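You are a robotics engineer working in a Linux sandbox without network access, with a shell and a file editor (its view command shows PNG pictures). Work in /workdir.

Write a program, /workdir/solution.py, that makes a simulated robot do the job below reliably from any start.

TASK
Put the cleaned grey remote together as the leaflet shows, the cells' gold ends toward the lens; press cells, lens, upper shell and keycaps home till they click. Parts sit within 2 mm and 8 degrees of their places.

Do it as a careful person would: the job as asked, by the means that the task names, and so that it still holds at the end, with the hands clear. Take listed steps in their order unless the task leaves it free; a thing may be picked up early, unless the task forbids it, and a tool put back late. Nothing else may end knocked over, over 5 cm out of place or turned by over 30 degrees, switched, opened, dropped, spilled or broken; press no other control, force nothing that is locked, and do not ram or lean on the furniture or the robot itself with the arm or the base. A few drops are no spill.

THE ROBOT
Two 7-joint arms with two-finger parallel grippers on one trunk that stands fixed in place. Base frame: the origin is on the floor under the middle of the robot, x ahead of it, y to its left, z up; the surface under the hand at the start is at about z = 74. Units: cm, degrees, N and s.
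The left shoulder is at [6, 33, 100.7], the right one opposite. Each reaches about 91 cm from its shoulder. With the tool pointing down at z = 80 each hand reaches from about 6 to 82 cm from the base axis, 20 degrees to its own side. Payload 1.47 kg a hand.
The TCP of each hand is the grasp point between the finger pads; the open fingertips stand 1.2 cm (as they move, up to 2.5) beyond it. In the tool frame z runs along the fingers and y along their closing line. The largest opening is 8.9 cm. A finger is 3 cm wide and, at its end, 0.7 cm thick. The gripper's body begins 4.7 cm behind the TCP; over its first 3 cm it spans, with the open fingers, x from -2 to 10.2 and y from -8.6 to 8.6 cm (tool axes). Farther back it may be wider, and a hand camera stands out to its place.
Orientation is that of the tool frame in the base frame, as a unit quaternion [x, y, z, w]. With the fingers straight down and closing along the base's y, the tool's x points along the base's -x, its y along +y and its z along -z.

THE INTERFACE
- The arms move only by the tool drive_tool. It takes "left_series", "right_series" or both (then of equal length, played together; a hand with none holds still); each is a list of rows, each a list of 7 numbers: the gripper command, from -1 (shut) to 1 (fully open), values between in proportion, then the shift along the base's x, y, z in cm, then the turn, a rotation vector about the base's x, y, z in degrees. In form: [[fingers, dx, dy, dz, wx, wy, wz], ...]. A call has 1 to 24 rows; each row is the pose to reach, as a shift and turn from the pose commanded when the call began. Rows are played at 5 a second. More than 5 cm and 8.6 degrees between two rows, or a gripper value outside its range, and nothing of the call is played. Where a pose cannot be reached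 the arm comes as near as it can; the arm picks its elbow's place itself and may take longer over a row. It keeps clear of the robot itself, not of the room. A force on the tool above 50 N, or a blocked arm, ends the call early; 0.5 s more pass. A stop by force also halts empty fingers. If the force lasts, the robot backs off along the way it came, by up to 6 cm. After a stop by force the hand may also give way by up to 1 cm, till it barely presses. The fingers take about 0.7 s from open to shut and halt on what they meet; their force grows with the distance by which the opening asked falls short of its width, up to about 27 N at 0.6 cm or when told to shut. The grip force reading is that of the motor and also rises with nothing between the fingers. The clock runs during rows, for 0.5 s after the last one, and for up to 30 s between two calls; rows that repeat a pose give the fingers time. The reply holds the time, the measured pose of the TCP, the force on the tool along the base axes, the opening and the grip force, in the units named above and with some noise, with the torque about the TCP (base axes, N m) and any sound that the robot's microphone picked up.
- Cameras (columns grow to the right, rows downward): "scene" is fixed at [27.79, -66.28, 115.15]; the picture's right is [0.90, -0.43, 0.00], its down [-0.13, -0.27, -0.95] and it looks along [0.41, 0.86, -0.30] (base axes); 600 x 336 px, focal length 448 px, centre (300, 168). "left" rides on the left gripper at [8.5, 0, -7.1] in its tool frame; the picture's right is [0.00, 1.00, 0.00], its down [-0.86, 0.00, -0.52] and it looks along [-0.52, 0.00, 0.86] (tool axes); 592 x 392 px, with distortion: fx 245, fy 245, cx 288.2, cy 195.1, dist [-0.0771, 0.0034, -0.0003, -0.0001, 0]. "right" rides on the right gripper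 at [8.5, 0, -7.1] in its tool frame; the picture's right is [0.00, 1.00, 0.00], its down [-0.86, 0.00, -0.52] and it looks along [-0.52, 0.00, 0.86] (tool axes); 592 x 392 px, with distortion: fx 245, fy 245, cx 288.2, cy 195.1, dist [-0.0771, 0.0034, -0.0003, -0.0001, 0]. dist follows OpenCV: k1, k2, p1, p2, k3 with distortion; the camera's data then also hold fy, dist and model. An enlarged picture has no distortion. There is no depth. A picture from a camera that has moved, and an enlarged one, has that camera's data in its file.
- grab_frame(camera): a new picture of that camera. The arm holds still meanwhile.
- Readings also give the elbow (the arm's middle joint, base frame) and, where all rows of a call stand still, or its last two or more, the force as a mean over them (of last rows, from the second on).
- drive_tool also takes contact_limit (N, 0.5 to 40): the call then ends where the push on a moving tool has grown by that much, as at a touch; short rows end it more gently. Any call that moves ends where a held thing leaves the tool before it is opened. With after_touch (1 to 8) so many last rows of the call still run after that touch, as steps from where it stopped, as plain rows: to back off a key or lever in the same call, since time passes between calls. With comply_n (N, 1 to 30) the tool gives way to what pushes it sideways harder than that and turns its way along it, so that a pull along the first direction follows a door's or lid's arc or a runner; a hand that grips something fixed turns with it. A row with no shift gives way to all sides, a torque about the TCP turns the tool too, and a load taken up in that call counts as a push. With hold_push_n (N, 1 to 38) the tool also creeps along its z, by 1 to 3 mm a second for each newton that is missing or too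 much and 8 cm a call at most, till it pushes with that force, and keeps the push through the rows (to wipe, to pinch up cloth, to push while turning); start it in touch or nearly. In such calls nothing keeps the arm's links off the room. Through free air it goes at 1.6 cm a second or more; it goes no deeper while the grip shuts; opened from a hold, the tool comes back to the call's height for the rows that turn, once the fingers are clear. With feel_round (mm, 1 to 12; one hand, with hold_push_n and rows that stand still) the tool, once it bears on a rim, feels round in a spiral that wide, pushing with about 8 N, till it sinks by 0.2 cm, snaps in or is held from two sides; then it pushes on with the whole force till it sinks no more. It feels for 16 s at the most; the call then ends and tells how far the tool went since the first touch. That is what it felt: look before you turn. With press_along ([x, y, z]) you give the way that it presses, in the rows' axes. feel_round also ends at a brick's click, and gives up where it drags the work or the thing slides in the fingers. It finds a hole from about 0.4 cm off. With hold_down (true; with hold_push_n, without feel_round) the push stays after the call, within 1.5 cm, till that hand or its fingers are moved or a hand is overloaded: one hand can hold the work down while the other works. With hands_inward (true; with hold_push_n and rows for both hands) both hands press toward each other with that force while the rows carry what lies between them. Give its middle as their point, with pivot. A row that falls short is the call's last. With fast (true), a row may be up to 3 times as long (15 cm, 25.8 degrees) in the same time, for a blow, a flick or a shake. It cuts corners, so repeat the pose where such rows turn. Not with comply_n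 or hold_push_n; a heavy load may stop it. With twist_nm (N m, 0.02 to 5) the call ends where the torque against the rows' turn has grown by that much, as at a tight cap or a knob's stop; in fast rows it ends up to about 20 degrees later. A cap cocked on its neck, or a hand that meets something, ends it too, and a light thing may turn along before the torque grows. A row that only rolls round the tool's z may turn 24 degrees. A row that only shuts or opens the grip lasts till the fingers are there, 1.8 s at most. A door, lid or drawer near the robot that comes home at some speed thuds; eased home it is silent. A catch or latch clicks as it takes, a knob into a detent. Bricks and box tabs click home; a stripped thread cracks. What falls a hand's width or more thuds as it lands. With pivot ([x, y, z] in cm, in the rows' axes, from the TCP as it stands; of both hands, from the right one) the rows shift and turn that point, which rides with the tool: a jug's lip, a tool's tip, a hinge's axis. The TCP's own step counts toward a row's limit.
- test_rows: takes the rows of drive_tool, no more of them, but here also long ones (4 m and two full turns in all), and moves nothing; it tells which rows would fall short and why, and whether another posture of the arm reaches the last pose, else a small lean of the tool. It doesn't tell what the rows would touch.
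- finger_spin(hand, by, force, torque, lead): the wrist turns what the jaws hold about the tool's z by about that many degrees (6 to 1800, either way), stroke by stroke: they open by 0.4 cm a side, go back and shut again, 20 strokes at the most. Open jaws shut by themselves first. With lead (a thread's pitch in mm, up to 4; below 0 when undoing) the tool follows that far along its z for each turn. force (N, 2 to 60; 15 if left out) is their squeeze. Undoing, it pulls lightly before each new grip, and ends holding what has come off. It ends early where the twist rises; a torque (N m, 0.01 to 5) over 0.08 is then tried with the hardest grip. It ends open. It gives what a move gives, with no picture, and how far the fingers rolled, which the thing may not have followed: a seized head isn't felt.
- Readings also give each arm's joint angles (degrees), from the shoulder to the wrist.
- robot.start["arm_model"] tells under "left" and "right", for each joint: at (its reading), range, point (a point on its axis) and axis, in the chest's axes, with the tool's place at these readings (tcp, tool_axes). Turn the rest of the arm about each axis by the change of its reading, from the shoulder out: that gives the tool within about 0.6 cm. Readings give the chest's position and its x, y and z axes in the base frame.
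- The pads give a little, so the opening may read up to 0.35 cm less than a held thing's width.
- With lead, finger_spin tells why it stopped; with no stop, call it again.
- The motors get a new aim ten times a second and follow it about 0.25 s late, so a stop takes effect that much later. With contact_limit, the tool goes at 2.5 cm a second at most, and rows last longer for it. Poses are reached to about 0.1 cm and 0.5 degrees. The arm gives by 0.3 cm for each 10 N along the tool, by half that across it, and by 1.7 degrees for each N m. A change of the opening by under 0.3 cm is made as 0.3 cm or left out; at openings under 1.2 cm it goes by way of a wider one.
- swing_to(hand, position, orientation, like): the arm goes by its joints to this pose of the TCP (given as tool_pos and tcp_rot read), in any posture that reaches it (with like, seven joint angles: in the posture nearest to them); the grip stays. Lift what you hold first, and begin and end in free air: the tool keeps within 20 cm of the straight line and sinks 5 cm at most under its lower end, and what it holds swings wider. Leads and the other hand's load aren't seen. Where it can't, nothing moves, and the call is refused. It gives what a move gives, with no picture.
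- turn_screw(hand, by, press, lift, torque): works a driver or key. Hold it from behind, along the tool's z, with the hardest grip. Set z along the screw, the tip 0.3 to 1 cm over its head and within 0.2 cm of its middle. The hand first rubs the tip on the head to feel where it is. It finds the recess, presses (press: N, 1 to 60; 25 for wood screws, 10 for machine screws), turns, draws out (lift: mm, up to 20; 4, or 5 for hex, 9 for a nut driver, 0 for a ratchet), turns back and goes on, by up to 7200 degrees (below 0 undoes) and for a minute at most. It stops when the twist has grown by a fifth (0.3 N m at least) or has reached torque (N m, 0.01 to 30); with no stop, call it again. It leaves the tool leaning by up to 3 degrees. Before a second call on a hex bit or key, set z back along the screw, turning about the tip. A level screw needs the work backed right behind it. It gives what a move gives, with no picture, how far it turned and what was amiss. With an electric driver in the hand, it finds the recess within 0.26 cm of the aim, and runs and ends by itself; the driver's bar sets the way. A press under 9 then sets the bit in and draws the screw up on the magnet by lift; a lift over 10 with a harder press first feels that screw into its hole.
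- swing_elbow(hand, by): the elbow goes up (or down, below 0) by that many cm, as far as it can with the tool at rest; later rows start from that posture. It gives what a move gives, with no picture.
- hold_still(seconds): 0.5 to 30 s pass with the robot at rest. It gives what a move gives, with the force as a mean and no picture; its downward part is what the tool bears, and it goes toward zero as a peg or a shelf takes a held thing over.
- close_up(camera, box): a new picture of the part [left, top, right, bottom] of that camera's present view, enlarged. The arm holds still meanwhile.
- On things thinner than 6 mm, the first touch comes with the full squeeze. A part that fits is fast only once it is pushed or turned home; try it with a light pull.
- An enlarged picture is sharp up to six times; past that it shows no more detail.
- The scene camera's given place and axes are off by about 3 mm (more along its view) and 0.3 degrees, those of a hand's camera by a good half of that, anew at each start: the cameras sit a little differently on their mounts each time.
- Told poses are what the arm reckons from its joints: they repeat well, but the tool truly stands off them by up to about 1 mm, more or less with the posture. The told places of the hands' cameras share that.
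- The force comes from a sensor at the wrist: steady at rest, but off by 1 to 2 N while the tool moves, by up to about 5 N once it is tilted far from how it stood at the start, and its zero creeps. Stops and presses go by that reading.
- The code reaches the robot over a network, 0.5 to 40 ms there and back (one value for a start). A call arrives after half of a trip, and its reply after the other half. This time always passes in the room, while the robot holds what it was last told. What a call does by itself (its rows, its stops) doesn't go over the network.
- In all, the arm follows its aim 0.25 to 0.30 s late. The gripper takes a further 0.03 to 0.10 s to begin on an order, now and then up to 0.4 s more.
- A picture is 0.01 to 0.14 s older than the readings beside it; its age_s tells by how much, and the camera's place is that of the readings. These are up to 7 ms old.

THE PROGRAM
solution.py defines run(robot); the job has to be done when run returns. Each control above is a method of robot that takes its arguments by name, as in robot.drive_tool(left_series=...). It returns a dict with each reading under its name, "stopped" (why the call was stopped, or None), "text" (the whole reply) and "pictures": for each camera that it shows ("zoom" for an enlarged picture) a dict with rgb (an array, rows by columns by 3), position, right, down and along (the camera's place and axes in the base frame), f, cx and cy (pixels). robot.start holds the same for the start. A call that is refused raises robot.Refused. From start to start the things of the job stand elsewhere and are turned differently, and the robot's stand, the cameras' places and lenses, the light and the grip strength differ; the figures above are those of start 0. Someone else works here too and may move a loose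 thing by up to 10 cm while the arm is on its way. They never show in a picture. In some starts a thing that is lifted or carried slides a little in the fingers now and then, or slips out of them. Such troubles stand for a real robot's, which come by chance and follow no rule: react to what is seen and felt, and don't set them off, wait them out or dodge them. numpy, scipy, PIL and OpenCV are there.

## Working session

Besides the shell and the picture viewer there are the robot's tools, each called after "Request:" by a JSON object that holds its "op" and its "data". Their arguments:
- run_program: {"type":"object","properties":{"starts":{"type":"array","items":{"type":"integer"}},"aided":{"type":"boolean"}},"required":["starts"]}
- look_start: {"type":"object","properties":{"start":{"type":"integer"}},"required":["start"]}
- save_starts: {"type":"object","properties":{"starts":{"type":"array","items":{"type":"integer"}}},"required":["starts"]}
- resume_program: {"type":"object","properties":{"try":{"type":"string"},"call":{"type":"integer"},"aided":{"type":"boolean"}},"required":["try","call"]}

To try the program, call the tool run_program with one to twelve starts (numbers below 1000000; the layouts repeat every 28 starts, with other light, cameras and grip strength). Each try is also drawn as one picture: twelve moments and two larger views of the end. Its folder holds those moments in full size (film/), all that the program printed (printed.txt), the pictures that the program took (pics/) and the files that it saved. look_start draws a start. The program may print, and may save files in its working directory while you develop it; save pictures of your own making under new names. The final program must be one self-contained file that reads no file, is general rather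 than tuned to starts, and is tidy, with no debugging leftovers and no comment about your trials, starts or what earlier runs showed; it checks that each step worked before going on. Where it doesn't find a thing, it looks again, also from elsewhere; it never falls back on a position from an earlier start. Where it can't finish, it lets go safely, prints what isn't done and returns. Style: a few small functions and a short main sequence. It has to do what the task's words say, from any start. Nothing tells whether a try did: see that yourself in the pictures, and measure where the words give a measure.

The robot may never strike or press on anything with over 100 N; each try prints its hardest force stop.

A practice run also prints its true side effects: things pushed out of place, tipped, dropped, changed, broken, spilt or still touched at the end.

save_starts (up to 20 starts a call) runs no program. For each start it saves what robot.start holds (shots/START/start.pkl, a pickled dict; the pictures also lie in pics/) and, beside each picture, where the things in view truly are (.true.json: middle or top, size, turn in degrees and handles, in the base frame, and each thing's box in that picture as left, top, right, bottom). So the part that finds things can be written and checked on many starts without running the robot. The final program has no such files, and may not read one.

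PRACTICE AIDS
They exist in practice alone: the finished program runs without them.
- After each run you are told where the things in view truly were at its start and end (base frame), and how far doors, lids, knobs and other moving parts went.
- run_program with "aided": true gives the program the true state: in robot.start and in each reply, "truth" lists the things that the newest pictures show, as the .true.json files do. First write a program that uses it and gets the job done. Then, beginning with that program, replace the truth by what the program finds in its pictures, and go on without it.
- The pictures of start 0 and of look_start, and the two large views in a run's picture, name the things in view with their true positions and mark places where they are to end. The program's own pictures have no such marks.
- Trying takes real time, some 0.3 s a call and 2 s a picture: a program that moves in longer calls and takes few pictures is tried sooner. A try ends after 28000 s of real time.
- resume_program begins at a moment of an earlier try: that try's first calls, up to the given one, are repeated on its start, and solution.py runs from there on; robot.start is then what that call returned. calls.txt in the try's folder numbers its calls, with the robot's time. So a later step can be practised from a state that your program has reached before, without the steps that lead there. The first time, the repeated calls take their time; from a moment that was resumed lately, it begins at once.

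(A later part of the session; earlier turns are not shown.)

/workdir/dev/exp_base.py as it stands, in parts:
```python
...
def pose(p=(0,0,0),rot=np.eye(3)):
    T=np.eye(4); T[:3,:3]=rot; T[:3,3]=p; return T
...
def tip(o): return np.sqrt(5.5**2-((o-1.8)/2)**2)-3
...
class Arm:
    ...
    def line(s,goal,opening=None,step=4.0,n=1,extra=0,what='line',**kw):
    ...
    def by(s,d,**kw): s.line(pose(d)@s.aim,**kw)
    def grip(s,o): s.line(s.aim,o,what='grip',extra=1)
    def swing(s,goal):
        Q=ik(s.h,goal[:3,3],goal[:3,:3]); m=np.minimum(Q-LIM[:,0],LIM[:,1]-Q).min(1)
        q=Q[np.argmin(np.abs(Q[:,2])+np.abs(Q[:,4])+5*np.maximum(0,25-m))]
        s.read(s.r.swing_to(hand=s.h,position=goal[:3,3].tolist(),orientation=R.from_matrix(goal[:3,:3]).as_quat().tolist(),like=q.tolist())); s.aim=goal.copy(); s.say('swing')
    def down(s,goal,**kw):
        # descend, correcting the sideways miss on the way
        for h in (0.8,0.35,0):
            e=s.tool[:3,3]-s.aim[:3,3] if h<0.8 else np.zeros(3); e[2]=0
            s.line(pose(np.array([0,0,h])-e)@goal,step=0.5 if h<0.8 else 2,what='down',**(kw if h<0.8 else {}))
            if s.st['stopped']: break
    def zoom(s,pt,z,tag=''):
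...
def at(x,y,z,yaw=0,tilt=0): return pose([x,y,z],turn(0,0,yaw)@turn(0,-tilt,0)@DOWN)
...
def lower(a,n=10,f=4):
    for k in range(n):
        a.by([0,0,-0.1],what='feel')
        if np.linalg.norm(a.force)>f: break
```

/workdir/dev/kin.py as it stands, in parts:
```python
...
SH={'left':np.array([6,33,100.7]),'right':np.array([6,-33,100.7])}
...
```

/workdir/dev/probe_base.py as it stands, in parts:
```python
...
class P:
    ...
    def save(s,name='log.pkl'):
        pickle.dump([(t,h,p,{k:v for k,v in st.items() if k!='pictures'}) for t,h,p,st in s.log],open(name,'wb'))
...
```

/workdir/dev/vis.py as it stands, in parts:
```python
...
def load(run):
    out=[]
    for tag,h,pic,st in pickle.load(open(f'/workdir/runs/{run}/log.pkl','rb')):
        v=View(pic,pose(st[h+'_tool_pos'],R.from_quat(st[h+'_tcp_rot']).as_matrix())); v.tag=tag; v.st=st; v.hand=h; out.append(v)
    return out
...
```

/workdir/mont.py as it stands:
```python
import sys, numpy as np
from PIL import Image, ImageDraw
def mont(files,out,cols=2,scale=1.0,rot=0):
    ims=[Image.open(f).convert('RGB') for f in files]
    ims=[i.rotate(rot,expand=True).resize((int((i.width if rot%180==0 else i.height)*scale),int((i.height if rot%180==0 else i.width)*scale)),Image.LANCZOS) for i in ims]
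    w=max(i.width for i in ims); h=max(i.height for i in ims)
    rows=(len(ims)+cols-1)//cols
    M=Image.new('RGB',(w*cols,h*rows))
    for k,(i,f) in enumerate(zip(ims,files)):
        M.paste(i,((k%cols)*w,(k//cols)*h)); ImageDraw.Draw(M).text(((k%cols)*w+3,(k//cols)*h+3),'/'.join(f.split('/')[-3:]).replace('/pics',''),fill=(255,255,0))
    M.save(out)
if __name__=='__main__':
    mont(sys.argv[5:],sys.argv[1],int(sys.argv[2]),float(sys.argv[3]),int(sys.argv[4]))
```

```bash
cd /workdir; ls runs/012_start5/film runs/011_start5/film; python - <<'EOF'
from PIL import Image
import glob
fs=sorted(glob.glob('runs/011_start5/film/*'))[:12:3]+sorted(glob.glob('runs/012_start5/film/*'))[:8]
M=Image.new('RGB',(4*480,3*400))
for k,f in enumerate(fs):
    i=Image.open(f); w,h=i.size
    M.paste(i.crop((int(w*.42),int(h*.45),int(w*.8),h)).resize((480,400),Image.LANCZOS),(k%4*480,k//4*400)); print(f,i.size)
M.save('/tmp/a.png')
EOF
cut -c1-170 runs/011_start5/printed.txt | grep -v feel | head -20
```

```text
runs/011_start5/film:
00_0s.png
01_7s.png
02_18s.png
03_23s.png
04_30s.png
05_36s.png
06_47s.png
07_53s.png
08_59s.png
09_64s.png
10_75s.png
11_79s.png

runs/012_start5/film:
00_45s.png
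01_56s.png
02_68s.png
03_80s.png
04_92s.png
05_102s.png
06_108s.png
07_124s.png
08_138s.png
09_153s.png
10_171s.png
11_183s.png
runs/011_start5/film/00_0s.png (640, 400)
runs/011_start5/film/03_23s.png (640, 400)
runs/011_start5/film/06_47s.png (640, 400)
runs/011_start5/film/09_64s.png (640, 400)
runs/012_start5/film/00_45s.png (640, 400)
runs/012_start5/film/01_56s.png (640, 400)
runs/012_start5/film/02_68s.png (640, 400)
runs/012_start5/film/03_80s.png (640, 400)
runs/012_start5/film/04_92s.png (640, 400)
runs/012_start5/film/05_102s.png (640, 400)
runs/012_start5/film/06_108s.png (640, 400)
runs/012_start5/film/07_124s.png (640, 400)
  46.6 r down       [ 73.   -24.94  77.59] err [0.   0.06 0.04] F [-0.2  0.2  0.1] o 2.41 0.1  
  47.4 r down       [ 73.   -25.08  77.11] err [ 0.   -0.02  0.01] F [0.  0.5 0.4] o 2.41 0.0  
  48.2 r down       [ 73.02 -24.94  76.71] err [ 0.02  0.04 -0.04] F [0.  0.3 0.1] o 2.41 0.1  
  49.6 r grip       [ 73.03 -24.94  76.71] err [ 0.03  0.04 -0.04] F [-0.2  0.5  0. ] o 1.04 27.9  
  50.8 r line       [ 72.96 -24.99  83.75] err [-0.04 -0.01  0.  ] F [-0.1  0.  -0.1] o 1.04 28.0  
      zoom 0 cell held black and gold cell [72.9, -25.1, 81.5] 120.0 111 [80.9, 82.2]
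  52.9 r swing      [53.96  8.97 83.03] err [-0.04  0.07  0.03] F [-0.2 -0.2 -0.1] o 1.01 27.9  
  53.8 r down       [54.01  8.95 79.39] err [ 0.01  0.05 -0.01] F [ 0.1  0.  -0.1] o 1.01 27.8  
  54.6 r down       [53.96  8.81 78.92] err [-0.03 -0.04 -0.03] F [-0.2  0.3  0. ] o 1.01 27.9  
  55.4 r down       [53.99  8.94 78.59] err [-0.04 -0.   -0.01] F [ 0.   0.2 -0.2] o 1.01 27.7  
      zoom 1 cell down black and gold cell [54.0, 8.9, 76.2] 89.0 111 [75.5, 76.8]
  60.3 r grip       [54.01  8.99 78.4 ] err [-0.02  0.05  0.2 ] F [-0.7  1.7  1. ] o 1.6 0.1  
  61.2 r line       [54.    8.93 80.2 ] err [-0.03 -0.01 -0.  ] F [0.  0.3 0.3] o 1.65 0.0  
  62.4 r grip       [54.    8.93 80.21] err [-0.03 -0.01  0.01] F [-0.2  0.5 -0.1] o 0.0 21.2  
  64.5 r line       [54.05  8.96 79.07] err [0.02 0.02 0.  ] F [-0.3  0.3  0.7] o 0.0 20.9 stopped in row 8 (right hand): the force on the tool changed by as much as was 
  67.5 r line       [54.16  9.22 78.55] err [ 0.13  0.28 -0.52] F [-11.   -6.9  29.7] o 0.0 20.5  {'heard': 'snap'}
time_s: 67.5
left_tool_pos: [41.93, 41.94, 100.06]
left_tcp_rot: [1.0, 0.001, 0.002, -0.002]
left_contact_force: [0.1, 0.0, 0.3]
```

View /tmp/a.png

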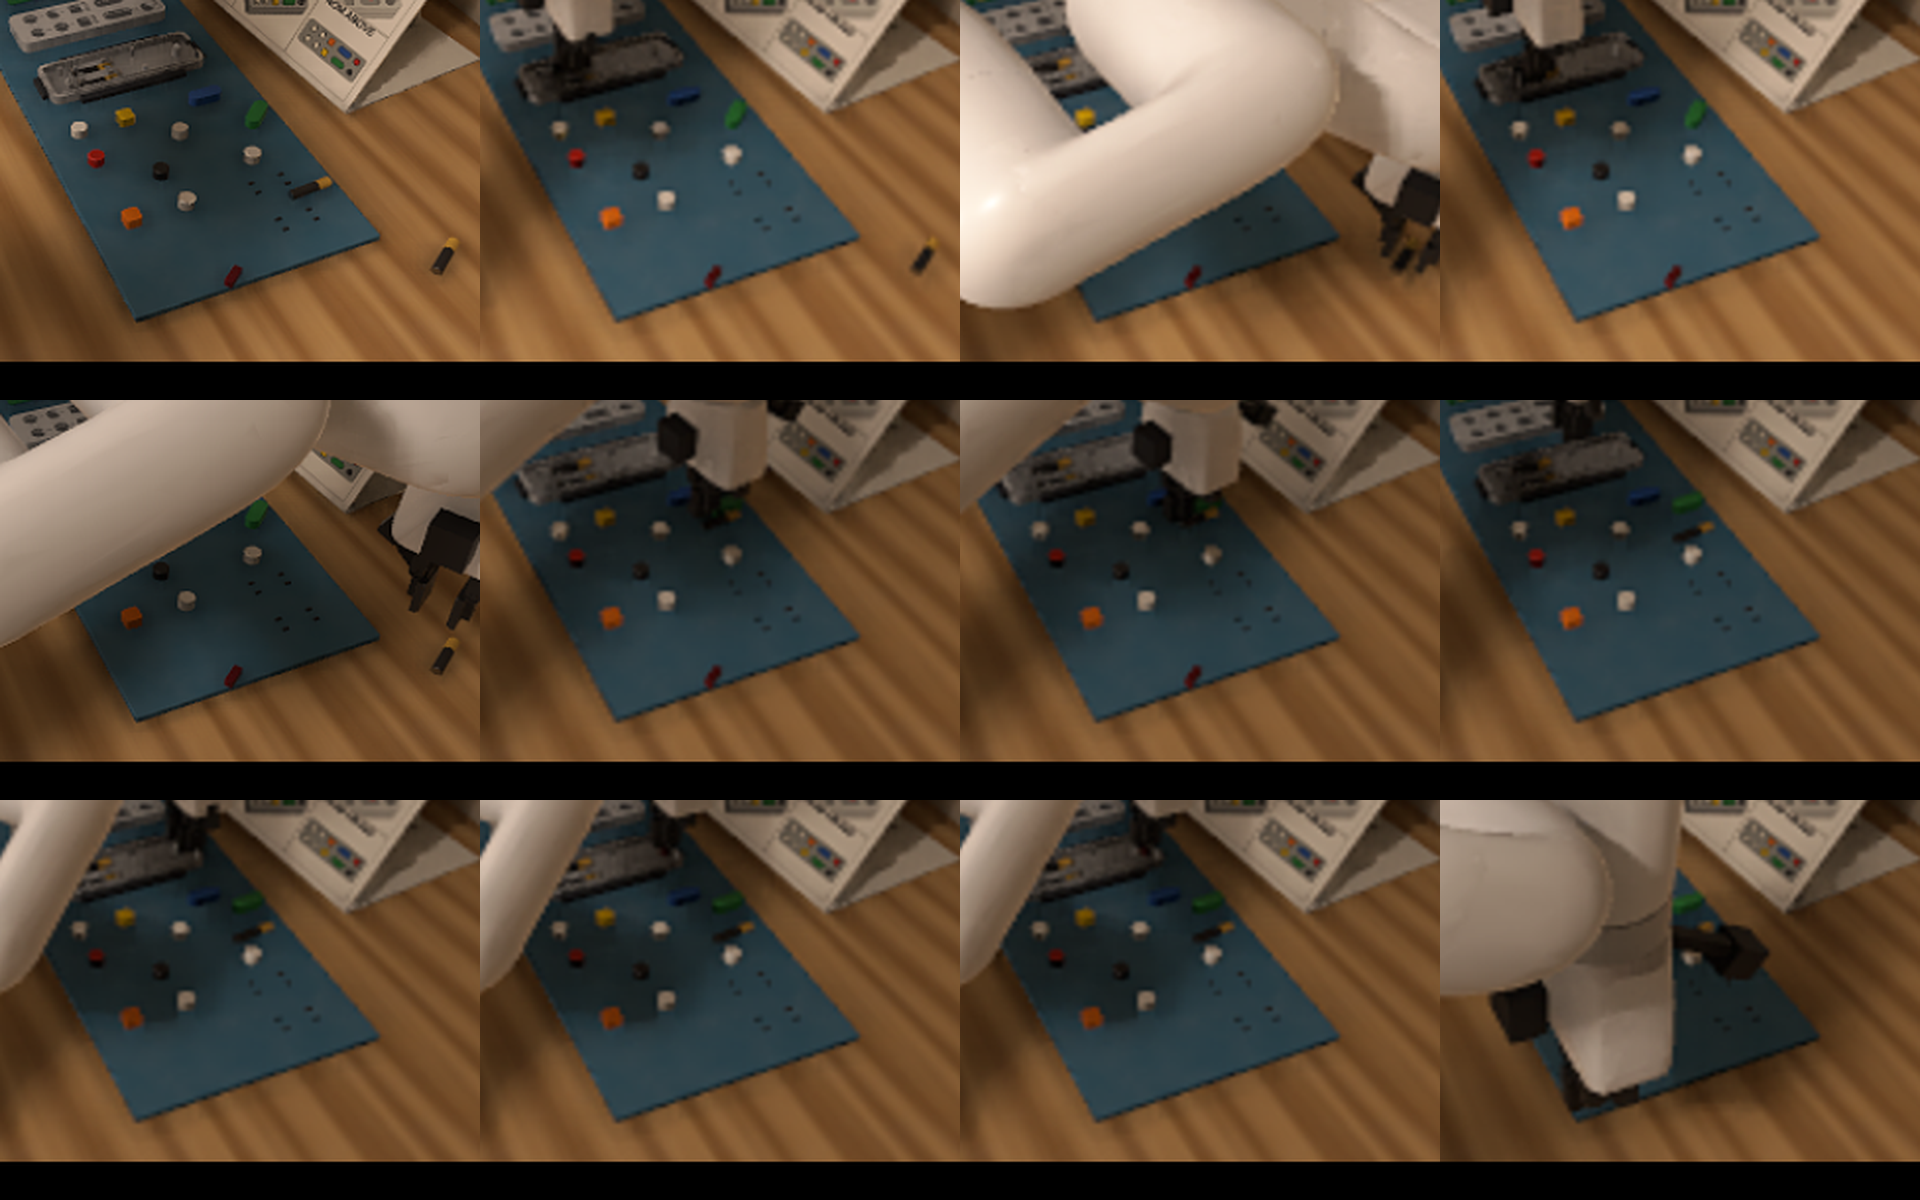

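```bash
cd /workdir; paste <(sed -n '42,76p' runs/011_start5/calls.txt) <(sed -n '42,76p' runs/012_start5/calls.txt)
```

```text
42 45.0 s swing_to	42 45.0 s swing_to
43 45.0 s close_up	43 45.0 s close_up
44 46.6 s drive_tool	44 46.6 s drive_tool
45 47.4 s drive_tool	45 47.4 s drive_tool
46 48.2 s drive_tool	46 48.2 s drive_tool
47 49.6 s drive_tool	47 49.6 s drive_tool
48 50.8 s drive_tool	48 50.8 s drive_tool
49 50.8 s close_up	49 50.8 s close_up
50 52.9 s swing_to	50 52.5 s swing_to
51 53.8 s drive_tool	51 53.5 s drive_tool
52 54.6 s drive_tool	52 54.3 s drive_tool
53 55.4 s drive_tool	53 55.1 s drive_tool
54 56.2 s drive_tool	54 55.9 s drive_tool
55 57.0 s drive_tool	55 56.7 s drive_tool
56 57.8 s drive_tool	56 57.5 s drive_tool
57 58.6 s drive_tool	57 58.3 s drive_tool
58 58.6 s close_up	58 58.3 s close_up
59 60.3 s drive_tool	59 59.5 s drive_tool
60 61.2 s drive_tool	60 60.4 s drive_tool
61 62.4 s drive_tool	61 61.6 s drive_tool
62 64.5 s drive_tool	62 65.2 s drive_tool
63 67.5 s drive_tool	63 68.2 s drive_tool
64 68.3 s drive_tool	64 69.2 s drive_tool
65 68.3 s close_up	65 69.2 s close_up
66 69.7 s drive_tool	66 70.6 s drive_tool
67 71.4 s swing_to	67 72.5 s swing_to
68 72.6 s drive_tool	68 73.7 s drive_tool
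69 73.4 s drive_tool	69 74.5 s drive_tool
70 74.2 s drive_tool	70 75.3 s drive_tool
71 75.3 s drive_tool	71 76.7 s drive_tool
72 76.5 s drive_tool	72 77.7 s drive_tool
73 76.5 s close_up	73 77.7 s close_up
74 79.2 s swing_to	74 80.4 s swing_to
75 79.2 s close_up	75 80.4 s close_up
	76 82.3 s drive_tool
```

```bash
cd /workdir; cat > tab.py <<'EOF'
import json,sys,pickle
for s in map(int,sys.argv[1:]):
    T={}
    for c in ['scene','left','right']:
        for t in json.load(open(f'shots/{s}/pics/000_{c}.true.json'))['things']:
            T[(t['name'],tuple(t['centre']))]=t
    u=[t for k,t in T.items() if k[0].startswith('upper')]
    print('==',s,len(T),'shell',(u[0]['centre'][0],round(u[0]['centre'][1]-9.8,1)) if u else '?',end=' ')
    print('; '.join(f"{k[0].replace(' keycap','').split()[-1]} {t['centre']} y{t['yaw']:.0f}"+(f" t{t['tilt']}" if t['tilt'] else '') for k,t in sorted(T.items()) if t['yaw']!=-90 or t['tilt'] or 'long' in k[0] or 'cell' in k[0] or 'lens' in k[0]))
EOF
python tab.py $(seq 0 24) 26 27
```

```text
== 0 16 shell (67.0, 10.0) cell [75.2, -15.3, 75.4] y76; cell [80.1, -18.5, 75.1] y-95 t17; lens [76.6, -21.9, 74.4] y-167; blue [78.4, 13.0, 75.5] y-169; green [66.8, -19.0, 75.5] y36; white [71.3, -2.9, 75.5] y-84
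== 1 16 shell (57.0, -5.0) cell [59.1, -35.0, 75.4] y-95; cell [69.7, -37.0, 74.5] y132; lens [61.4, -31.3, 75.6] y-76; blue [68.1, -31.9, 75.5] y-36; green [50.4, -34.5, 75.5] y-77; white [67.3, -13.7, 75.5] y152
== 2 16 shell (67.0, 10.0) cell [72.0, -8.6, 75.4] y-32; cell [78.4, -1.0, 75.4] y-107; lens [55.3, -20.1, 75.3] y114; blue [72.7, -1.0, 75.5] y-71; green [69.7, -23.3, 74.6] y97 t180; white [75.4, -22.8, 74.8] y-9 t90
== 3 16 shell (57.0, 15.0) cell [63.4, -12.4, 75.4] y-118 t52; cell [65.0, -10.1, 75.4] y-83 t90; lens [64.4, -17.9, 74.4] y170 t180; blue [67.7, 7.6, 75.5] y65; green [70.8, -15.1, 74.7] y61 t90; white [63.2, -2.5, 75.5] y79
== 4 16 shell (67.0, 5.0) cell [55.8, -27.9, 74.5] y55 t135; cell [77.6, -20.0, 75.4] y-59; lens [67.8, -22.8, 75.3] y128; blue [72.7, -20.9, 75.5] y21; green [78.8, -24.8, 75.5] y154; white [61.1, -23.6, 75.5] y65
== 5 16 shell (57.0, 10.0) cell [66.0, -13.8, 75.4] y-86; cell [73.0, -25.0, 74.5] y121 t108; lens [54.3, -20.4, 75.3] y-145; blue [63.0, 2.0, 75.5] y-90; green [66.5, -2.7, 75.5] y-49; white [63.1, -7.9, 75.5] y141
== 6 16 shell (62.0, 5.0) cell [69.5, -9.7, 75.4] y-110; cell [71.0, -19.2, 75.4] y-140 t1; lens [70.1, -1.2, 75.3] y-36; blue [53.8, -26.9, 74.6] y96; green [74.7, -26.1, 75.3] y73 t26; white [70.0, -24.3, 75.5] y-78
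== 7 16 shell (67.0, 10.0) cell [68.8, -26.4, 74.5] y73 t110; cell [71.6, -3.5, 75.4] y6; lens [57.9, -18.8, 75.3] y-16; blue [75.9, -9.2, 75.5] y-136; green [78.5, -2.4, 75.5] y-60; white [71.8, -14.4, 75.5] y94
== 8 16 shell (62.0, 15.0) cell [52.5, -14.8, 75.4] y-19; cell [70.5, -17.6, 75.0] y-47 t135; lens [57.3, -14.7, 75.3] y75; blue [73.4, 17.3, 75.5] y-14; green [71.9, 1.5, 75.5] y29; white [62.7, -13.2, 75.5] y129
== 9 16 shell (62.0, 5.0) cell [69.0, -26.7, 75.2] y178 t20; cell [69.4, -9.4, 75.4] y52; lens [64.4, -24.2, 75.3] y156; blue [73.0, 24.8, 75.5] y91; green [56.1, -24.4, 75.5] y-97; white [73.8, -21.8, 75.5] y-30
== 10 16 shell (67.0, 10.0) cell [54.2, -20.9, 74.5] y-173; cell [76.5, -20.6, 75.4] y5; lens [77.4, -7.2, 75.3] y-58; blue [77.4, 1.3, 75.5] y142; green [80.6, -12.7, 74.7] y-174 t90; white [60.8, -18.2, 75.5] y43
== 11 16 shell (57.0, 5.0) cell [46.3, -24.0, 75.4] y87; cell [59.0, -29.1, 74.5] y-62 t66; lens [70.1, -20.1, 75.0] y-139 t90; blue [67.9, -10.9, 75.5] y68; green [66.9, -26.6, 75.3] y-23 t29; white [65.1, -6.3, 75.5] y-156
== 12 16 shell (62.0, 15.0) cell [53.3, -15.4, 75.4] y5; cell [71.3, -9.2, 75.4] y92; lens [56.4, -15.1, 75.3] y105; blue [66.9, 3.6, 75.5] y-167; green [70.8, 3.6, 75.5] y-153; white [72.6, -2.0, 75.5] y118
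== 13 16 shell (67.0, -5.0) cell [75.7, -23.9, 75.4] y-128; cell [78.9, -28.4, 75.4] y-90; lens [63.5, -36.5, 75.0] y98 t48; blue [77.6, -16.4, 75.5] y-95; green [74.9, -34.5, 75.5] y-5; white [53.8, -33.1, 74.8] y87 t90
== 14 16 shell (62.0, 5.0) cell [65.2, -24.0, 75.4] y131; cell [71.2, -25.6, 75.4] y-2; lens [72.1, -19.4, 75.3] y51; blue [73.2, -8.2, 75.5] y-10; green [53.9, -24.9, 75.5] y3; white [67.9, -19.6, 75.5] y-86
== 15 16 shell (57.0, 10.0) cell [52.4, -20.7, 75.4] y-54; cell [60.6, -17.9, 75.4] y46; lens [46.5, -22.3, 74.4] y159 t90; blue [67.6, -16.3, 75.5] y-176; green [68.1, -2.3, 75.5] y26; white [71.2, -20.4, 74.6] y13 t180
== 16 16 shell (62.0, -5.0) cell [57.7, -33.2, 75.4] y-143; cell [70.2, -12.3, 75.4] y-46; lens [52.8, -35.9, 75.3] y153; blue [71.8, -17.4, 75.5] y-117; green [73.3, -29.4, 75.5] y82; white [66.0, -34.3, 75.5] y-157
== 17 16 shell (62.0, 10.0) cell [54.7, -19.4, 75.4] y-94; cell [72.9, -3.4, 75.4] y75; lens [49.5, -18.5, 75.0] y-176 t51; blue [67.6, -10.5, 75.7] y130 t6; green [64.9, -19.0, 75.5] y-106; white [60.3, -17.2, 75.5] y127
== 18 16 shell (57.0, 5.0) cell [59.3, -29.2, 74.5] y118 t45; cell [67.3, -14.0, 75.4] y4; lens [69.9, -21.1, 74.4] y112 t90; blue [57.8, -21.9, 75.5] y-161; green [45.9, -27.3, 74.6] y100; white [63.6, -20.2, 75.5] y24
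== 19 16 shell (62.0, 5.0) cell [50.8, -25.1, 75.4] y-121; cell [63.0, -21.3, 75.4] y82; lens [68.6, -6.9, 75.3] y-173; blue [70.9, -13.6, 75.5] y5; green [68.4, -27.1, 74.6] y-93; white [74.8, -26.8, 74.6] y-103
== 20 16 shell (62.0, 10.0) cell [50.9, -20.0, 75.4] y75; cell [72.1, -12.3, 75.4] y24; lens [59.3, -19.4, 75.3] y-144; blue [68.0, 2.0, 75.5] y-90; green [65.1, -20.1, 75.5] y134; white [72.7, -4.9, 75.5] y-36
== 21 16 shell (62.0, 15.0) cell [60.7, -12.2, 75.4] y130; cell [75.0, -16.1, 75.1] y-106 t18; lens [64.2, -16.5, 75.0] y-89 t47; blue [73.3, 4.8, 75.5] y-32; green [49.3, -14.4, 75.3] y-85 t25; white [53.5, -12.9, 75.5] y-58
== 22 16 shell (62.0, -5.0) cell [70.9, -22.7, 75.4] y103; cell [71.2, -25.6, 75.6] y-84 t4; lens [71.1, -35.7, 75.3] y115; blue [68.0, -13.0, 75.5] y-90; green [68.0, -18.6, 75.5] y38; white [58.4, -35.0, 75.5] y92
== 23 16 shell (67.0, 0.0) cell [60.7, -29.3, 75.4] y67; cell [72.9, -31.6, 75.2] y-172 t21; lens [69.5, -32.1, 74.4] y17 t90; blue [77.0, -19.7, 75.5] y-118; green [75.8, -25.1, 75.5] y177; white [81.0, -27.4, 74.6] y-112
== 24 16 shell (67.0, 15.0) cell [75.3, -15.8, 75.4] y-114; cell [76.4, -7.1, 75.4] y70 t3; lens [74.6, -2.1, 75.3] y66; blue [73.0, 7.0, 75.5] y-90; green [68.1, -12.3, 75.5] y-11; white [55.2, -14.9, 75.5] y-50
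== 26 16 shell (57.0, 5.0) cell [63.2, -24.5, 75.4] y-112 t135; cell [64.4, -11.7, 75.4] y-93; lens [58.1, -24.2, 75.3] y-39; blue [61.9, -7.0, 75.5] y-165; green [68.4, 3.9, 75.5] y-170; white [61.6, -17.1, 75.8] y-22
== 27 16 shell (62.0, 5.0) cell [72.0, -16.7, 75.4] y61; cell [74.9, -22.9, 75.1] y-72 t20; lens [53.4, -25.5, 75.3] y49; blue [67.3, -6.4, 75.5] y166; green [72.6, -3.7, 75.5] y-178; white [63.4, -21.1, 75.5] y136
```

```bash
cd /workdir; cat >> dev/exp_base.py <<'EOF'
def go(a,goal):
    for k in range(3):
        a.swing(goal)
        if np.linalg.norm(a.tool[:3,3]-goal[:3,3])<0.5: break
def push(a,limit=40,step=0.25,k=0.2):
    a.by([0,0,-3],step=0.3,contact_limit=2)
    r=a.tool[:3,3]-SH[a.h]; r[2]=0; r/=np.linalg.norm(r); start=a.aim.copy()
    for n in range(14):
        a.by(np.array([0,0,-step])-k*step*r,what='press')
        if a.force[2]>limit or 'heard' in a.extra: break
    a.line(start); a.by([0,0,2.5])
def corner(x,y,z,yaw,tilt,off,o=1.6):
    # tool pose with the fingertip point at tool x=off lying at x,y,z
    return at(x,y,z,yaw,tilt)@pose([-off,0,-tip(o)])
EOF
cat dev/kin.py dev/exp_base.py > solution.py; cat >> solution.py <<'EOF'
def run(robot):
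    L,a=Arm(robot,'left'),Arm(robot,'right')
    Z=74.9; X,Y=57,10; up=pose([0,0,6])
    go(L,at(42,42,100))
    g=corner(46.5,-22.3,74.2,159-90,14,-0.7,2); go(a,up@g); a.grip(2.8); a.down(g); a.grip(0); a.by([0,0,6]); a.zoom(a.tool[:3,3]-[0,0,2.3],6,'lens held')
    g=corner(X+8.4,Y,Z+1.8,0,14,-0.7,2); go(a,up@g); a.down(g); lower(a,f=2); a.zoom(np.array([X+8.4,Y,76]),5,'lens down')
    a.grip(2.5); a.by([0,0,1.5]); a.zoom(np.array([X+8.4,Y,76]),5,'lens let go'); a.grip(0)
    a.line(corner(X+8.4,Y,Z+3,0,14,-1.1,0)); push(a); a.zoom(np.array([X+8.4,Y,76]),5,'lens pressed')
    a.by([0,0,5]); go(a,at(42,-42,100)); b=L
    for y,zb,zt,name in ((28,75.6,Z+1.5,'board'),(36,75.6,Z+1.7,'mat')):
        go(b,at(X,y,84)); b.grip(5.4); b.down(at(X,y,zb-0.2+tip(4.4))); b.grip(0); b.by([0,0,5])
        b.line(at(X,Y,81)); b.down(at(X,Y,zt-0.1+tip(4.4))); lower(b,f=2); b.grip(5.2); b.by([0,0,5])
    go(b,at(X,19.8,84)); b.grip(6.8); b.down(at(X,19.8,Z+0.4+tip(5.8))); b.grip(0); b.by([0,0,5])
    b.line(at(X,Y,82)); b.down(at(X,Y,Z+1.4+0.4+tip(5.8))); lower(b,f=3); b.grip(6.6); b.by([0,0,4])
    b.grip(0); push(b); b.zoom(np.array([X,Y,77.5]),2,'upper pressed'); b.by([0,0,5]); go(b,at(42,42,100))
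    for (x,y,z,yaw),(u,v,w),name in (((71.2,-20.4,74,0),(-3.7,-1.4,0),'white 180'),((49,2,Z,0),(-6.5+0.1,1.4,0),'white off'),((54,2,Z,0),(-0.9,-1.4+0.07,4),'yellow off')):
        go(a,at(x,y,83,yaw)); a.grip(2.4); a.down(at(x,y,z+0.6+2.5,yaw)); a.grip(0); a.by([0,0,6]); a.zoom(a.tool[:3,3]-[0,0,2.3],6,name+' held')
        go(a,at(X+u,Y+v,84,w)); a.down(at(X+u,Y+v,Z+2.7+0.6+2.5,w)); lower(a,f=3); p=np.array([X+u,Y+v,78.2]); a.zoom(p,5,name+' down')
        a.grip(2.1); a.by([0,0,1.5]); a.zoom(p,5,name+' let go'); a.grip(0); push(a); a.zoom(p,5,name+' pressed'); a.by([0,0,3])
EOF
```

```text
(no output)
```

Request:
{"op": "run_program", "data": {"starts": [15], "aided": true}}

```text
start 15: the program ran to its end; ended at 204 s after 206 calls; force stops 1, the hardest at 50 N; side effects: none; picture: runs/013_start15/film.png
truly, at the start (base frame, cm): green circuit board middle [57.0, 28.0, 75.7], turned -90.0 degrees; cream key mat middle [57.0, 36.0, 75.7], turned -90.0 degrees; black and gold cell middle [52.4, -20.7, 75.4], turned -54.0 degrees; black and gold cell middle [60.6, -17.9, 75.4], turned 46.0 degrees; dark red lens middle [46.5, -22.3, 74.4], turned 159.0 degrees; upper remote shell middle [57.0, 19.8, 75.6], turned -90.0 degrees; round red keycap middle [49.0, -2.5, 75.5], turned -90.0 degrees; round black keycap middle [54.0, -6.5, 75.5], turned -90.0 degrees; long blue keycap middle [67.6, -16.3, 75.5], turned -176.0 degrees; long green keycap middle [68.1, -2.3, 75.5], turned 26.0 degrees; square orange keycap middle [49.0, -11.0, 75.5], turned -90.0 degrees; square yellow keycap middle [54.0, 2.0, 75.5], turned -90.0 degrees; round white keycap middle [49.0, 2.0, 75.5], turned -90.0 degrees; round white keycap middle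 [58.2, -2.0, 75.5], turned -90.0 degrees; round white keycap middle [54.5, -11.0, 75.5], turned -90.0 degrees; round white keycap middle [71.2, -20.4, 74.6], turned 13.0 degrees
truly, at the end (base frame, cm): green circuit board middle [56.9, 10.0, 76.5], turned -90.0 degrees; cream key mat middle [57.0, 10.0, 76.7], turned -90.0 degrees; black and gold cell middle [52.4, -20.7, 75.4], turned -54.0 degrees; black and gold cell middle [60.6, -17.9, 75.4], turned 46.0 degrees; dark red lens middle [46.0, -21.8, 74.4], turned 155.0 degrees; upper remote shell middle [57.0, 10.0, 76.9], turned -90.0 degrees; round red keycap middle [49.0, -2.5, 75.5], turned -90.0 degrees; round black keycap middle [54.0, -6.5, 75.5], turned -90.0 degrees; long blue keycap middle [67.6, -16.3, 75.5], turned -176.0 degrees; long green keycap middle [68.1, -2.3, 75.5], turned 26.0 degrees; square orange keycap middle [49.0, -11.0, 75.5], turned -90.0 degrees; square yellow keycap middle [56.1, 8.6, 77.9], turned -86.0 degrees; round white keycap middle [50.5, 11.4, 77.9], turned -90.0 degrees; round white keycap middle [58.2, -2.0, 75.5], turned -90.0 degrees; round white keycap middle [54.5, -11.0, 75.5], turned -90.0 degrees; round white keycap middle [53.3, 8.6, 77.8], turned 11.0 degrees
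8.2] -86.0 0 [77.6, 78.9]
 190.7 r grip       [56.06  8.75 80.39] err [ 0.01  0.03 -0.01] F [ 0.  -0.3  0.3] o 2.07 0.0  {'stops so far': '1, the hardest at 50 N'}
 191.5 r line       [56.03  8.74 81.83] err [-0.02  0.02 -0.07] F [ 0.1 -0.1  0.1] o 2.07 0.1  {'stops so far': '1, the hardest at 50 N'}
      zoom 15 yellow off let go square yellow keycap [56.1, 8.7, 78.1] -86.0 12 [77.3, 78.9]
 192.7 r grip       [56.03  8.74 81.96] err [-0.02  0.02  0.06] F [ 0.1 -0.1  0.4] o 0.0 22.5  {'stops so far': '1, the hardest at 50 N'}
 194.0 r line       [56.1   8.73 81.27] err [0.05 0.01 0.  ] F [ 0.1 -0.3  1.2] o 0.0 22.4 stopped in row 4 (right hand): the force on the tool changed by as much as was asked; the  {'stops so far': '1, the hardest at 50 N'}
 194.8 r press      [56.02  8.66 81.15] err [ 0.01 -0.03  0.13] F [ 0.3 -0.3  0.5] o 0.0 23.0  {'stops so far': '1, the hardest at 50 N'}
 195.6 r press      [56.02  8.66 81.01] err [0.05 0.   0.24] F [-0.5 -0.6  3.4] o 0.0 22.3  {'stops so far': '1, the hardest at 50 N'}
 196.3 r press      [56.02  8.67 81.  ] err [0.09 0.05 0.48] F [-0.2 -0.9  6.9] o 0.0 21.9  {'stops so far': '1, the hardest at 50 N'}
 197.1 r press      [56.03  8.69 80.99] err [0.13 0.1  0.72] F [-1.5 -2.   9.8] o 0.0 22.2  {'stops so far': '1, the hardest at 50 N'}
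 197.8 r press      [56.03  8.69 80.97] err [0.17 0.13 0.95] F [-2.  -2.  13.5] o 0.0 22.3  {'stops so far': '1, the hardest at 50 N'}
 198.7 r press      [56.04  8.71 80.96] err [0.22 0.18 1.19] F [-2.4 -2.2 15.9] o 0.0 21.8  {'stops so far': '1, the hardest at 50 N'}
 199.5 r press      [56.05  8.71 80.94] err [0.27 0.21 1.42] F [-2.4 -3.1 18.3] o 0.0 22.1  {'stops so far': '1, the hardest at 50 N'}
 200.2 r press      [56.04  8.72 80.92] err [0.3  0.26 1.65] F [-3.3 -3.3 21.5] o 0.0 22.5  {'stops so far': '1, the hardest at 50 N'}
 201.0 r press      [56.02  8.7  80.84] err [0.32 0.27 1.82] F [-4.9 -5.  24.4] o 0.0 21.8  {'heard': 'snap', 'stops so far': '1, the hardest at 50 N'}
 201.8 r line       [56.02  8.7  81.27] err [-0.03 -0.02  0.  ] F [ 0.  -0.4  0.6] o 0.0 22.1  {'stops so far': '1, the hardest at 50 N'}
 202.7 r line       [56.04  8.74 83.82] err [-0.01  0.02  0.05] F [ 0.  -0.3  0.7] o 0.0 22.4  {'stops so far': '1, the hardest at 50 N'}
      zoom 16 yellow off pressed square yellow keycap [56.1, 8.6, 77.9] -86.0 0 [77.2, 78.5]
 203.6 r line       [56.05  8.78 86.8 ] err [-0.    0.06  0.03] F [ 0.1 -0.2  0.6] o 0.0 22.4  {'stops so far': '1, the hardest at 50 N'}
```

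```bash
cd /workdir; sed "s/'stops so far': '1, the hardest at 50 N'//" runs/013_start15/printed.txt | cut -c1-150 | awk 'NR<=36 || (NR>=88 && NR<=190)' | grep -v -e swing -e ' down  ' ; python mont.py /tmp/a.png 4 0.8 0 runs/013_start15/pics/*_zoom.png
```

```text
   8.5 r grip       [ 46.55 -22.23  82.8 ] err [0.02 0.   0.01] F [-0.4  0.2 -0.3] o 2.81 0.1  
  12.0 r grip       [ 46.26 -22.12  77.32] err [-0.27  0.13  0.53] F [ 0.4 -1.3  1.5] o 0.0 22.0 stopped in row 1 (right hand): the force on the tool 
  13.1 r line       [ 46.24 -22.09  83.27] err [-0.29  0.16  0.48] F [-0.1  0.  -0.3] o 0.0 23.2  {}
      zoom 0 lens held dark red lens [46.0, -21.8, 74.4] 155.0 90 [74.0, 74.8]
  19.8 r feel       [65.45 10.   79.18] err [-0.03  0.03 -0.01] F [-0.2 -0.2 -0.1] o 0.0 22.1  {}
  20.5 r feel       [65.52  9.94 79.04] err [ 0.04 -0.03 -0.05] F [-0.2  0.  -0.1] o 0.0 22.7  {}
  21.3 r feel       [65.51  9.96 79.06] err [ 0.03 -0.01  0.07] F [-0.2 -0.2 -0.1] o 0.0 22.4  {}
  22.1 r feel       [65.53  9.97 78.86] err [ 0.05  0.   -0.03] F [-0.4 -0.2 -0.1] o 0.0 21.7  {}
  22.8 r feel       [65.53  9.95 78.75] err [ 0.05 -0.02 -0.04] F [-0.2  0.  -0.3] o 0.0 23.0  {}
  23.6 r feel       [65.5   9.95 78.65] err [ 0.02 -0.02 -0.04] F [-0.4 -0.1 -0.3] o 0.0 22.4  {}
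  24.3 r feel       [65.5   9.95 78.65] err [ 0.02 -0.02  0.06] F [-0.4 -0.1 -0.3] o 0.0 22.7  {}
  25.1 r feel       [65.5   9.96 78.46] err [ 0.02 -0.01 -0.03] F [-0.3 -0.2 -0.1] o 0.0 22.7  {}
  25.9 r feel       [65.51  9.96 78.34] err [ 0.03 -0.01 -0.05] F [-0.2 -0.1  0. ] o 0.0 23.2  {}
  26.6 r feel       [65.49  9.98 78.25] err [ 0.01  0.01 -0.04] F [0. 0. 0.] o 0.0 22.5  {}
      zoom 1 lens down long green keycap [68.1, -2.3, 75.5] 26.0 0 [74.9, 76.2]
  28.0 r grip       [65.51  9.96 78.33] err [ 0.03 -0.01  0.04] F [-0.2  0.  -0.4] o 2.6 0.0  {}
  28.8 r line       [65.47  9.93 79.75] err [-0.01 -0.04 -0.04] F [ 0.  -0.1 -0.3] o 2.6 0.0  {}
      zoom 2 lens let go long green keycap [68.1, -2.3, 75.5] 26.0 0 [74.9, 76.2]
  30.4 r grip       [65.48  9.95 79.79] err [-0.   -0.02 -0.  ] F [ 0.   0.  -0.2] o 0.0 21.4  {}
  31.3 r line       [65.88  9.97 80.52] err [-0.   -0.03  0.  ] F [-0.1 -0.1  0. ] o 0.0 21.3  {}
  33.8 r line       [65.88 10.02 78.17] err [-0.    0.02  0.  ] F [-0.3 -0.1  0.6] o 0.0 22.2 stopped in row 10 (right hand): the force on the tool ch
  34.6 r press      [65.87 10.   78.17] err [0.03 0.03 0.25] F [0.4 0.7 2.8] o 0.0 22.0  {}
  35.4 r press      [65.87 10.   78.17] err [0.07 0.06 0.5 ] F [-1.2 -0.4  6.2] o 0.0 21.5  {}
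  36.1 r press      [65.88 10.01 78.17] err [0.12 0.1  0.75] F [-1.1 -1.5  8.3] o 0.0 22.4  {}
  36.9 r press      [65.88 10.01 78.16] err [0.16 0.13 0.99] F [-1.9 -1.5 11.2] o 0.0 21.9  {}
  37.6 r press      [65.89 10.01 78.16] err [0.21 0.16 1.24] F [-1.2 -1.  12.9] o 0.0 22.0  {}
  38.4 r press      [65.9  10.02 78.16] err [0.26 0.2  1.49] F [-3.2 -2.3 16.4] o 0.0 21.7  {}
 101.4 l feel       [57.07 10.   78.74] err [0.04 0.03 0.02] F [0.  0.1 0.7] o 5.8 27.8  {}
 102.1 l feel       [57.08 10.   78.74] err [0.05 0.03 0.12] F [-0.6  0.2  2.4] o 5.8 28.2  {}
 102.9 l feel       [57.09  9.99 78.73] err [0.06 0.02 0.21] F [-1.3  0.6  4.4] o 5.8 27.6  {}
 104.5 l grip       [57.08 10.   78.73] err [0.05 0.03 0.21] F [0.  0.1 0.2] o 6.65 0.1  {}
 105.2 l line       [57.    9.97 82.58] err [-0.03  0.    0.06] F [-0.3  0.1  0. ] o 6.65 0.1  {}
 106.8 l grip       [57.08  9.99 82.5 ] err [ 0.05  0.02 -0.02] F [-0.1  0.   0.1] o 0.0 22.7  {}
 109.3 l line       [57.03  9.96 80.12] err [ 0.   -0.01  0.  ] F [-0.1 -0.1  0.7] o 0.0 23.1 stopped in row 10 (left hand): the force on the tool cha
 110.1 l press      [57.04  9.95 80.11] err [ 0.06 -0.04  0.24] F [-1.2  0.4  3.7] o 0.0 21.9  {}
 110.9 l press      [57.04  9.95 80.09] err [ 0.1  -0.06  0.47] F [-2.   0.8  8.2] o 0.0 22.1  {}
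 111.6 l press      [57.04  9.94 80.08] err [ 0.15 -0.09  0.71] F [-2.2  0.8 10.7] o 0.0 22.2  {}
 112.4 l press      [57.    9.98 80.01] err [ 0.15 -0.07  0.89] F [-4.7  2.1 15.1] o 0.0 22.3  {'heard': 'snap', }
 113.2 l line       [56.97  9.97 80.06] err [-0.06  0.   -0.06] F [0.  0.  0.1] o 0.0 22.8  {}
 113.9 l line       [56.95 10.   82.56] err [-0.08  0.03 -0.06] F [-0.1  0.2  0.2] o 0.0 22.2  {}
      zoom 4 upper pressed upper remote shell [57.0, 10.0, 76.9] -90.0 0 [76.1, 77.6]
 114.9 l line       [56.98  9.98 87.63] err [-0.05  0.01  0.01] F [-0.1  0.1  0. ] o 0.0 23.1  {}
 122.2 r grip       [ 71.18 -20.43  82.98] err [-0.02 -0.03 -0.02] F [ 0.  -0.1  0.1] o 2.39 0.0  {}
 126.0 r grip       [ 71.18 -20.41  77.12] err [0.   0.01 0.02] F [0.  0.1 0.2] o 1.56 27.4  {}
 127.0 r line       [ 71.11 -20.4   83.06] err [-0.07  0.02 -0.04] F [-0.2 -0.1  0. ] o 1.56 27.9  {}
      zoom 5 white 180 held round white keycap [71.1, -20.4, 80.6] 12.0 180 [80.0, 81.3]
 133.2 r feel       [53.24  8.64 80.71] err [-0.03 -0.01  0.11] F [-0.5 -0.4  2.5] o 1.56 27.9  {}
 134.0 r feel       [53.26  8.67 80.7 ] err [-0.01  0.02  0.2 ] F [-0.6 -0.7  4. ] o 1.56 27.7  {}
      zoom 6 white 180 down round white keycap [53.3, 8.7, 78.2] 12.0 180 [77.6, 78.9]
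 135.2 r grip       [53.27  8.68 80.51] err [0.   0.03 0.01] F [0.  0.  0.1] o 2.07 0.0  {}
 135.9 r line       [53.24  8.64 81.94] err [-0.03 -0.01 -0.06] F [-0.2  0.  -0.1] o 2.07 0.0  {}
      zoom 7 white 180 let go round white keycap [53.3, 8.6, 78.0] 12.0 164 [77.2, 78.9]
 137.1 r grip       [53.26  8.67 81.99] err [-0.01  0.02 -0.01] F [-0.1 -0.1  0.1] o 0.0 22.4  {}
 138.6 r line       [53.26  8.68 81.23] err [-0.01  0.03  0.  ] F [ 0.1 -0.2  0.8] o 0.0 22.4 stopped in row 5 (right hand): the force on the tool cha
 139.3 r press      [53.26  8.67 81.2 ] err [0.03 0.05 0.22] F [-0.3 -0.1  3.9] o 0.0 22.5  {}
 140.1 r press      [53.29  8.67 81.18] err [0.09 0.09 0.45] F [-1.1 -1.   6.9] o 0.0 22.9  {}
 140.9 r press      [53.32  8.66 81.17] err [0.16 0.11 0.69] F [-0.5 -1.   9.2] o 0.0 22.4  {}
 141.6 r press      [53.35  8.66 81.15] err [0.23 0.14 0.92] F [-1.4 -2.1 11.9] o 0.0 22.5  {}
 142.4 r press      [53.37  8.65 81.14] err [0.29 0.17 1.16] F [-1.3 -2.7 15.8] o 0.0 22.8  {}
 143.2 r press      [53.39  8.63 81.1 ] err [0.34 0.18 1.37] F [-2.8 -3.9 19. ] o 0.0 22.0  {}
 143.9 r press      [53.38  8.62 81.09] err [0.37 0.2  1.61] F [-3.  -3.9 21.2] o 0.0 22.1  {}
 144.7 r press      [53.38  8.62 81.08] err [0.41 0.23 1.85] F [-4.2 -5.9 25.7] o 0.0 22.6  {}
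 145.4 r press      [53.39  8.63 81.08] err [0.46 0.28 2.1 ] F [-5.6 -7.1 28.7] o 0.0 22.1  {}
 146.2 r press      [53.38  8.63 81.07] err [0.48 0.31 2.34] F [-6.7 -8.  32.8] o 0.0 21.7  {}
 147.0 r press      [53.38  8.63 81.07] err [0.52 0.34 2.59] F [-7.  -7.8 35.2] o 0.0 22.2  {}
 147.8 r press      [53.38  8.64 81.06] err [0.56 0.39 2.83] F [-9.1 -9.7 40. ] o 0.0 22.0  {}
 148.5 r press      [53.36  8.64 81.06] err [0.58 0.42 3.08] F [-7.9 -9.3 42. ] o 0.0 22.6  {}
 149.4 r line       [53.2   8.68 81.2 ] err [-0.07  0.03 -0.03] F [-0.4 -0.5  0.1] o 0.0 22.6  {}
 150.2 r line       [53.15  8.68 83.7 ] err [-0.12  0.03 -0.03] F [-0.3 -0.1 -0.2] o 0.0 22.7  {}
      zoom 8 white 180 pressed round white keycap [53.3, 8.6, 77.8] 11.0 180 [77.2, 78.5]
 151.0 r line       [53.23  8.64 86.66] err [-0.04 -0.01 -0.07] F [ 0.1 -0.3  0. ] o 0.0 22.4  {}
 153.6 r grip       [49.01  2.01 82.97] err [ 0.01  0.01 -0.03] F [-0.1 -0.2  0.2] o 2.39 0.0  {}
 157.4 r grip       [49.01  2.   78.05] err [-0.04  0.01  0.05] F [-0.2  0.   0.2] o 1.61 28.0  {}
 158.4 r line       [49.01  1.96 84.05] err [-0.04 -0.03  0.05] F [-0.1 -0.1  0.1] o 1.61 27.7  {}
      zoom 9 white off held round white keycap [49.0, 2.0, 81.6] -90.0 0 [80.9, 82.2]
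 162.9 r feel       [50.59 11.4  80.59] err [ 0.02  0.02 -0.01] F [ 0.1 -0.3  0.2] o 1.61 27.8  {}
 163.6 r feel       [50.59 11.39 80.48] err [ 0.02  0.01 -0.02] F [ 0.2 -0.2  0.2] o 1.61 27.8  {}
 164.4 r feel       [50.6  11.39 80.44] err [0.03 0.01 0.04] F [ 0.1 -0.2  1.5] o 1.61 27.9  {}
 165.2 r feel       [50.6  11.4  80.43] err [0.03 0.02 0.13] F [-0.3 -0.4  2.5] o 1.61 28.4  {}
 165.9 r feel       [50.63 11.43 80.44] err [0.06 0.05 0.24] F [-0.7 -1.1  4.3] o 1.61 27.8  {}
      zoom 10 white off down round white keycap [50.6, 11.5, 78.0] -90.0 0 [77.3, 78.6]
 167.5 r grip       [50.62 11.42 80.45] err [0.05 0.04 0.25] F [ 0.1 -0.3  0.3] o 2.05 0.0  {}
 168.3 r line       [50.58 11.38 81.64] err [ 0.01  0.   -0.06] F [-0.1 -0.4  0.4] o 2.05 0.0  {}
      zoom 11 white off let go round white keycap [50.6, 11.4, 78.0] -90.0 0 [77.3, 78.6]
 169.5 r grip       [50.59 11.41 81.73] err [0.02 0.03 0.03] F [ 0.  -0.1  0.5] o 0.0 23.1  {}
 170.9 r line       [50.59 11.38 81.01] err [0.02 0.   0.  ] F [-0.2 -0.2  1.1] o 0.0 22.0 stopped in row 4 (right hand): the force on the tool change
 171.6 r press      [50.58 11.36 81.  ] err [0.05 0.02 0.24] F [-0.1  0.4  3. ] o 0.0 21.7  {}
 172.4 r press      [50.58 11.39 80.97] err [0.08 0.08 0.46] F [-0.5 -1.   7.2] o 0.0 21.5  {}
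 173.2 r press      [50.57 11.4  80.96] err [0.11 0.13 0.7 ] F [-0.6 -0.9  9.5] o 0.0 21.5  {}
 173.9 r press      [50.54 11.38 80.85] err [0.11 0.14 0.84] F [-2.9 -2.3 13.1] o 0.0 22.2  {'heard': 'snap', }
 174.7 r line       [50.54 11.33 80.92] err [-0.03 -0.05 -0.09] F [ 0.  -0.2  0.4] o 0.0 22.7  {}
 175.6 r line       [50.53 11.39 83.47] err [-0.04  0.01 -0.04] F [ 0.  -0.2  0.5] o 0.0 22.5  {}
      zoom 12 white off pressed round white keycap [50.5, 11.4, 77.9] -90.0 0 [77.2, 78.5]
 176.4 r line       [50.49 11.35 86.45] err [-0.08 -0.03 -0.06] F [-0.5 -0.2  0.1] o 0.0 22.5  {}
 178.8 r grip       [54.01  2.   83.07] err [0.01 0.   0.07] F [-0.1 -0.1  0.3] o 2.39 0.1  {}
 182.6 r grip       [53.99  1.97 77.97] err [-0.02  0.01 -0.03] F [ 0.1 -0.2  0.9] o 1.61 28.1  {}
 183.6 r line       [53.94  1.92 84.  ] err [-0.07 -0.04  0.  ] F [-0.1 -0.3  0.3] o 1.61 27.6  {}
      zoom 13 yellow off held square yellow keycap [54.0, 2.0, 81.6] -90.0 0 [80.9, 82.2]
 188.0 r feel       [56.09  8.75 80.68] err [0.04 0.03 0.08] F [-0.1 -0.4  1.4] o 1.61 27.7  {}
 188.8 r feel       [56.1   8.76 80.68] err [0.05 0.04 0.18] F [-0.4 -0.5  2.7] o 1.61 27.7  {}
 189.5 r feel       [56.1   8.74 80.68] err [0.05 0.02 0.28] F [0.2 0.2 3.5] o 1.61 27.9  {}
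      zoom 14 yellow off down square yellow keycap [56.1, 8.8, 78.2] -86.0 0 [77.6, 78.9]
 190.7 r grip       [56.06  8.75 80.39] err [ 0.01  0.03 -0.01] F [ 0.  -0.3  0.3] o 2.07 0.0  {}
 191.5 r line       [56.03  8.74 81.83] err [-0.02  0.02 -0.07] F [ 0.1 -0.1  0.1] o 2.07 0.1  {}
```

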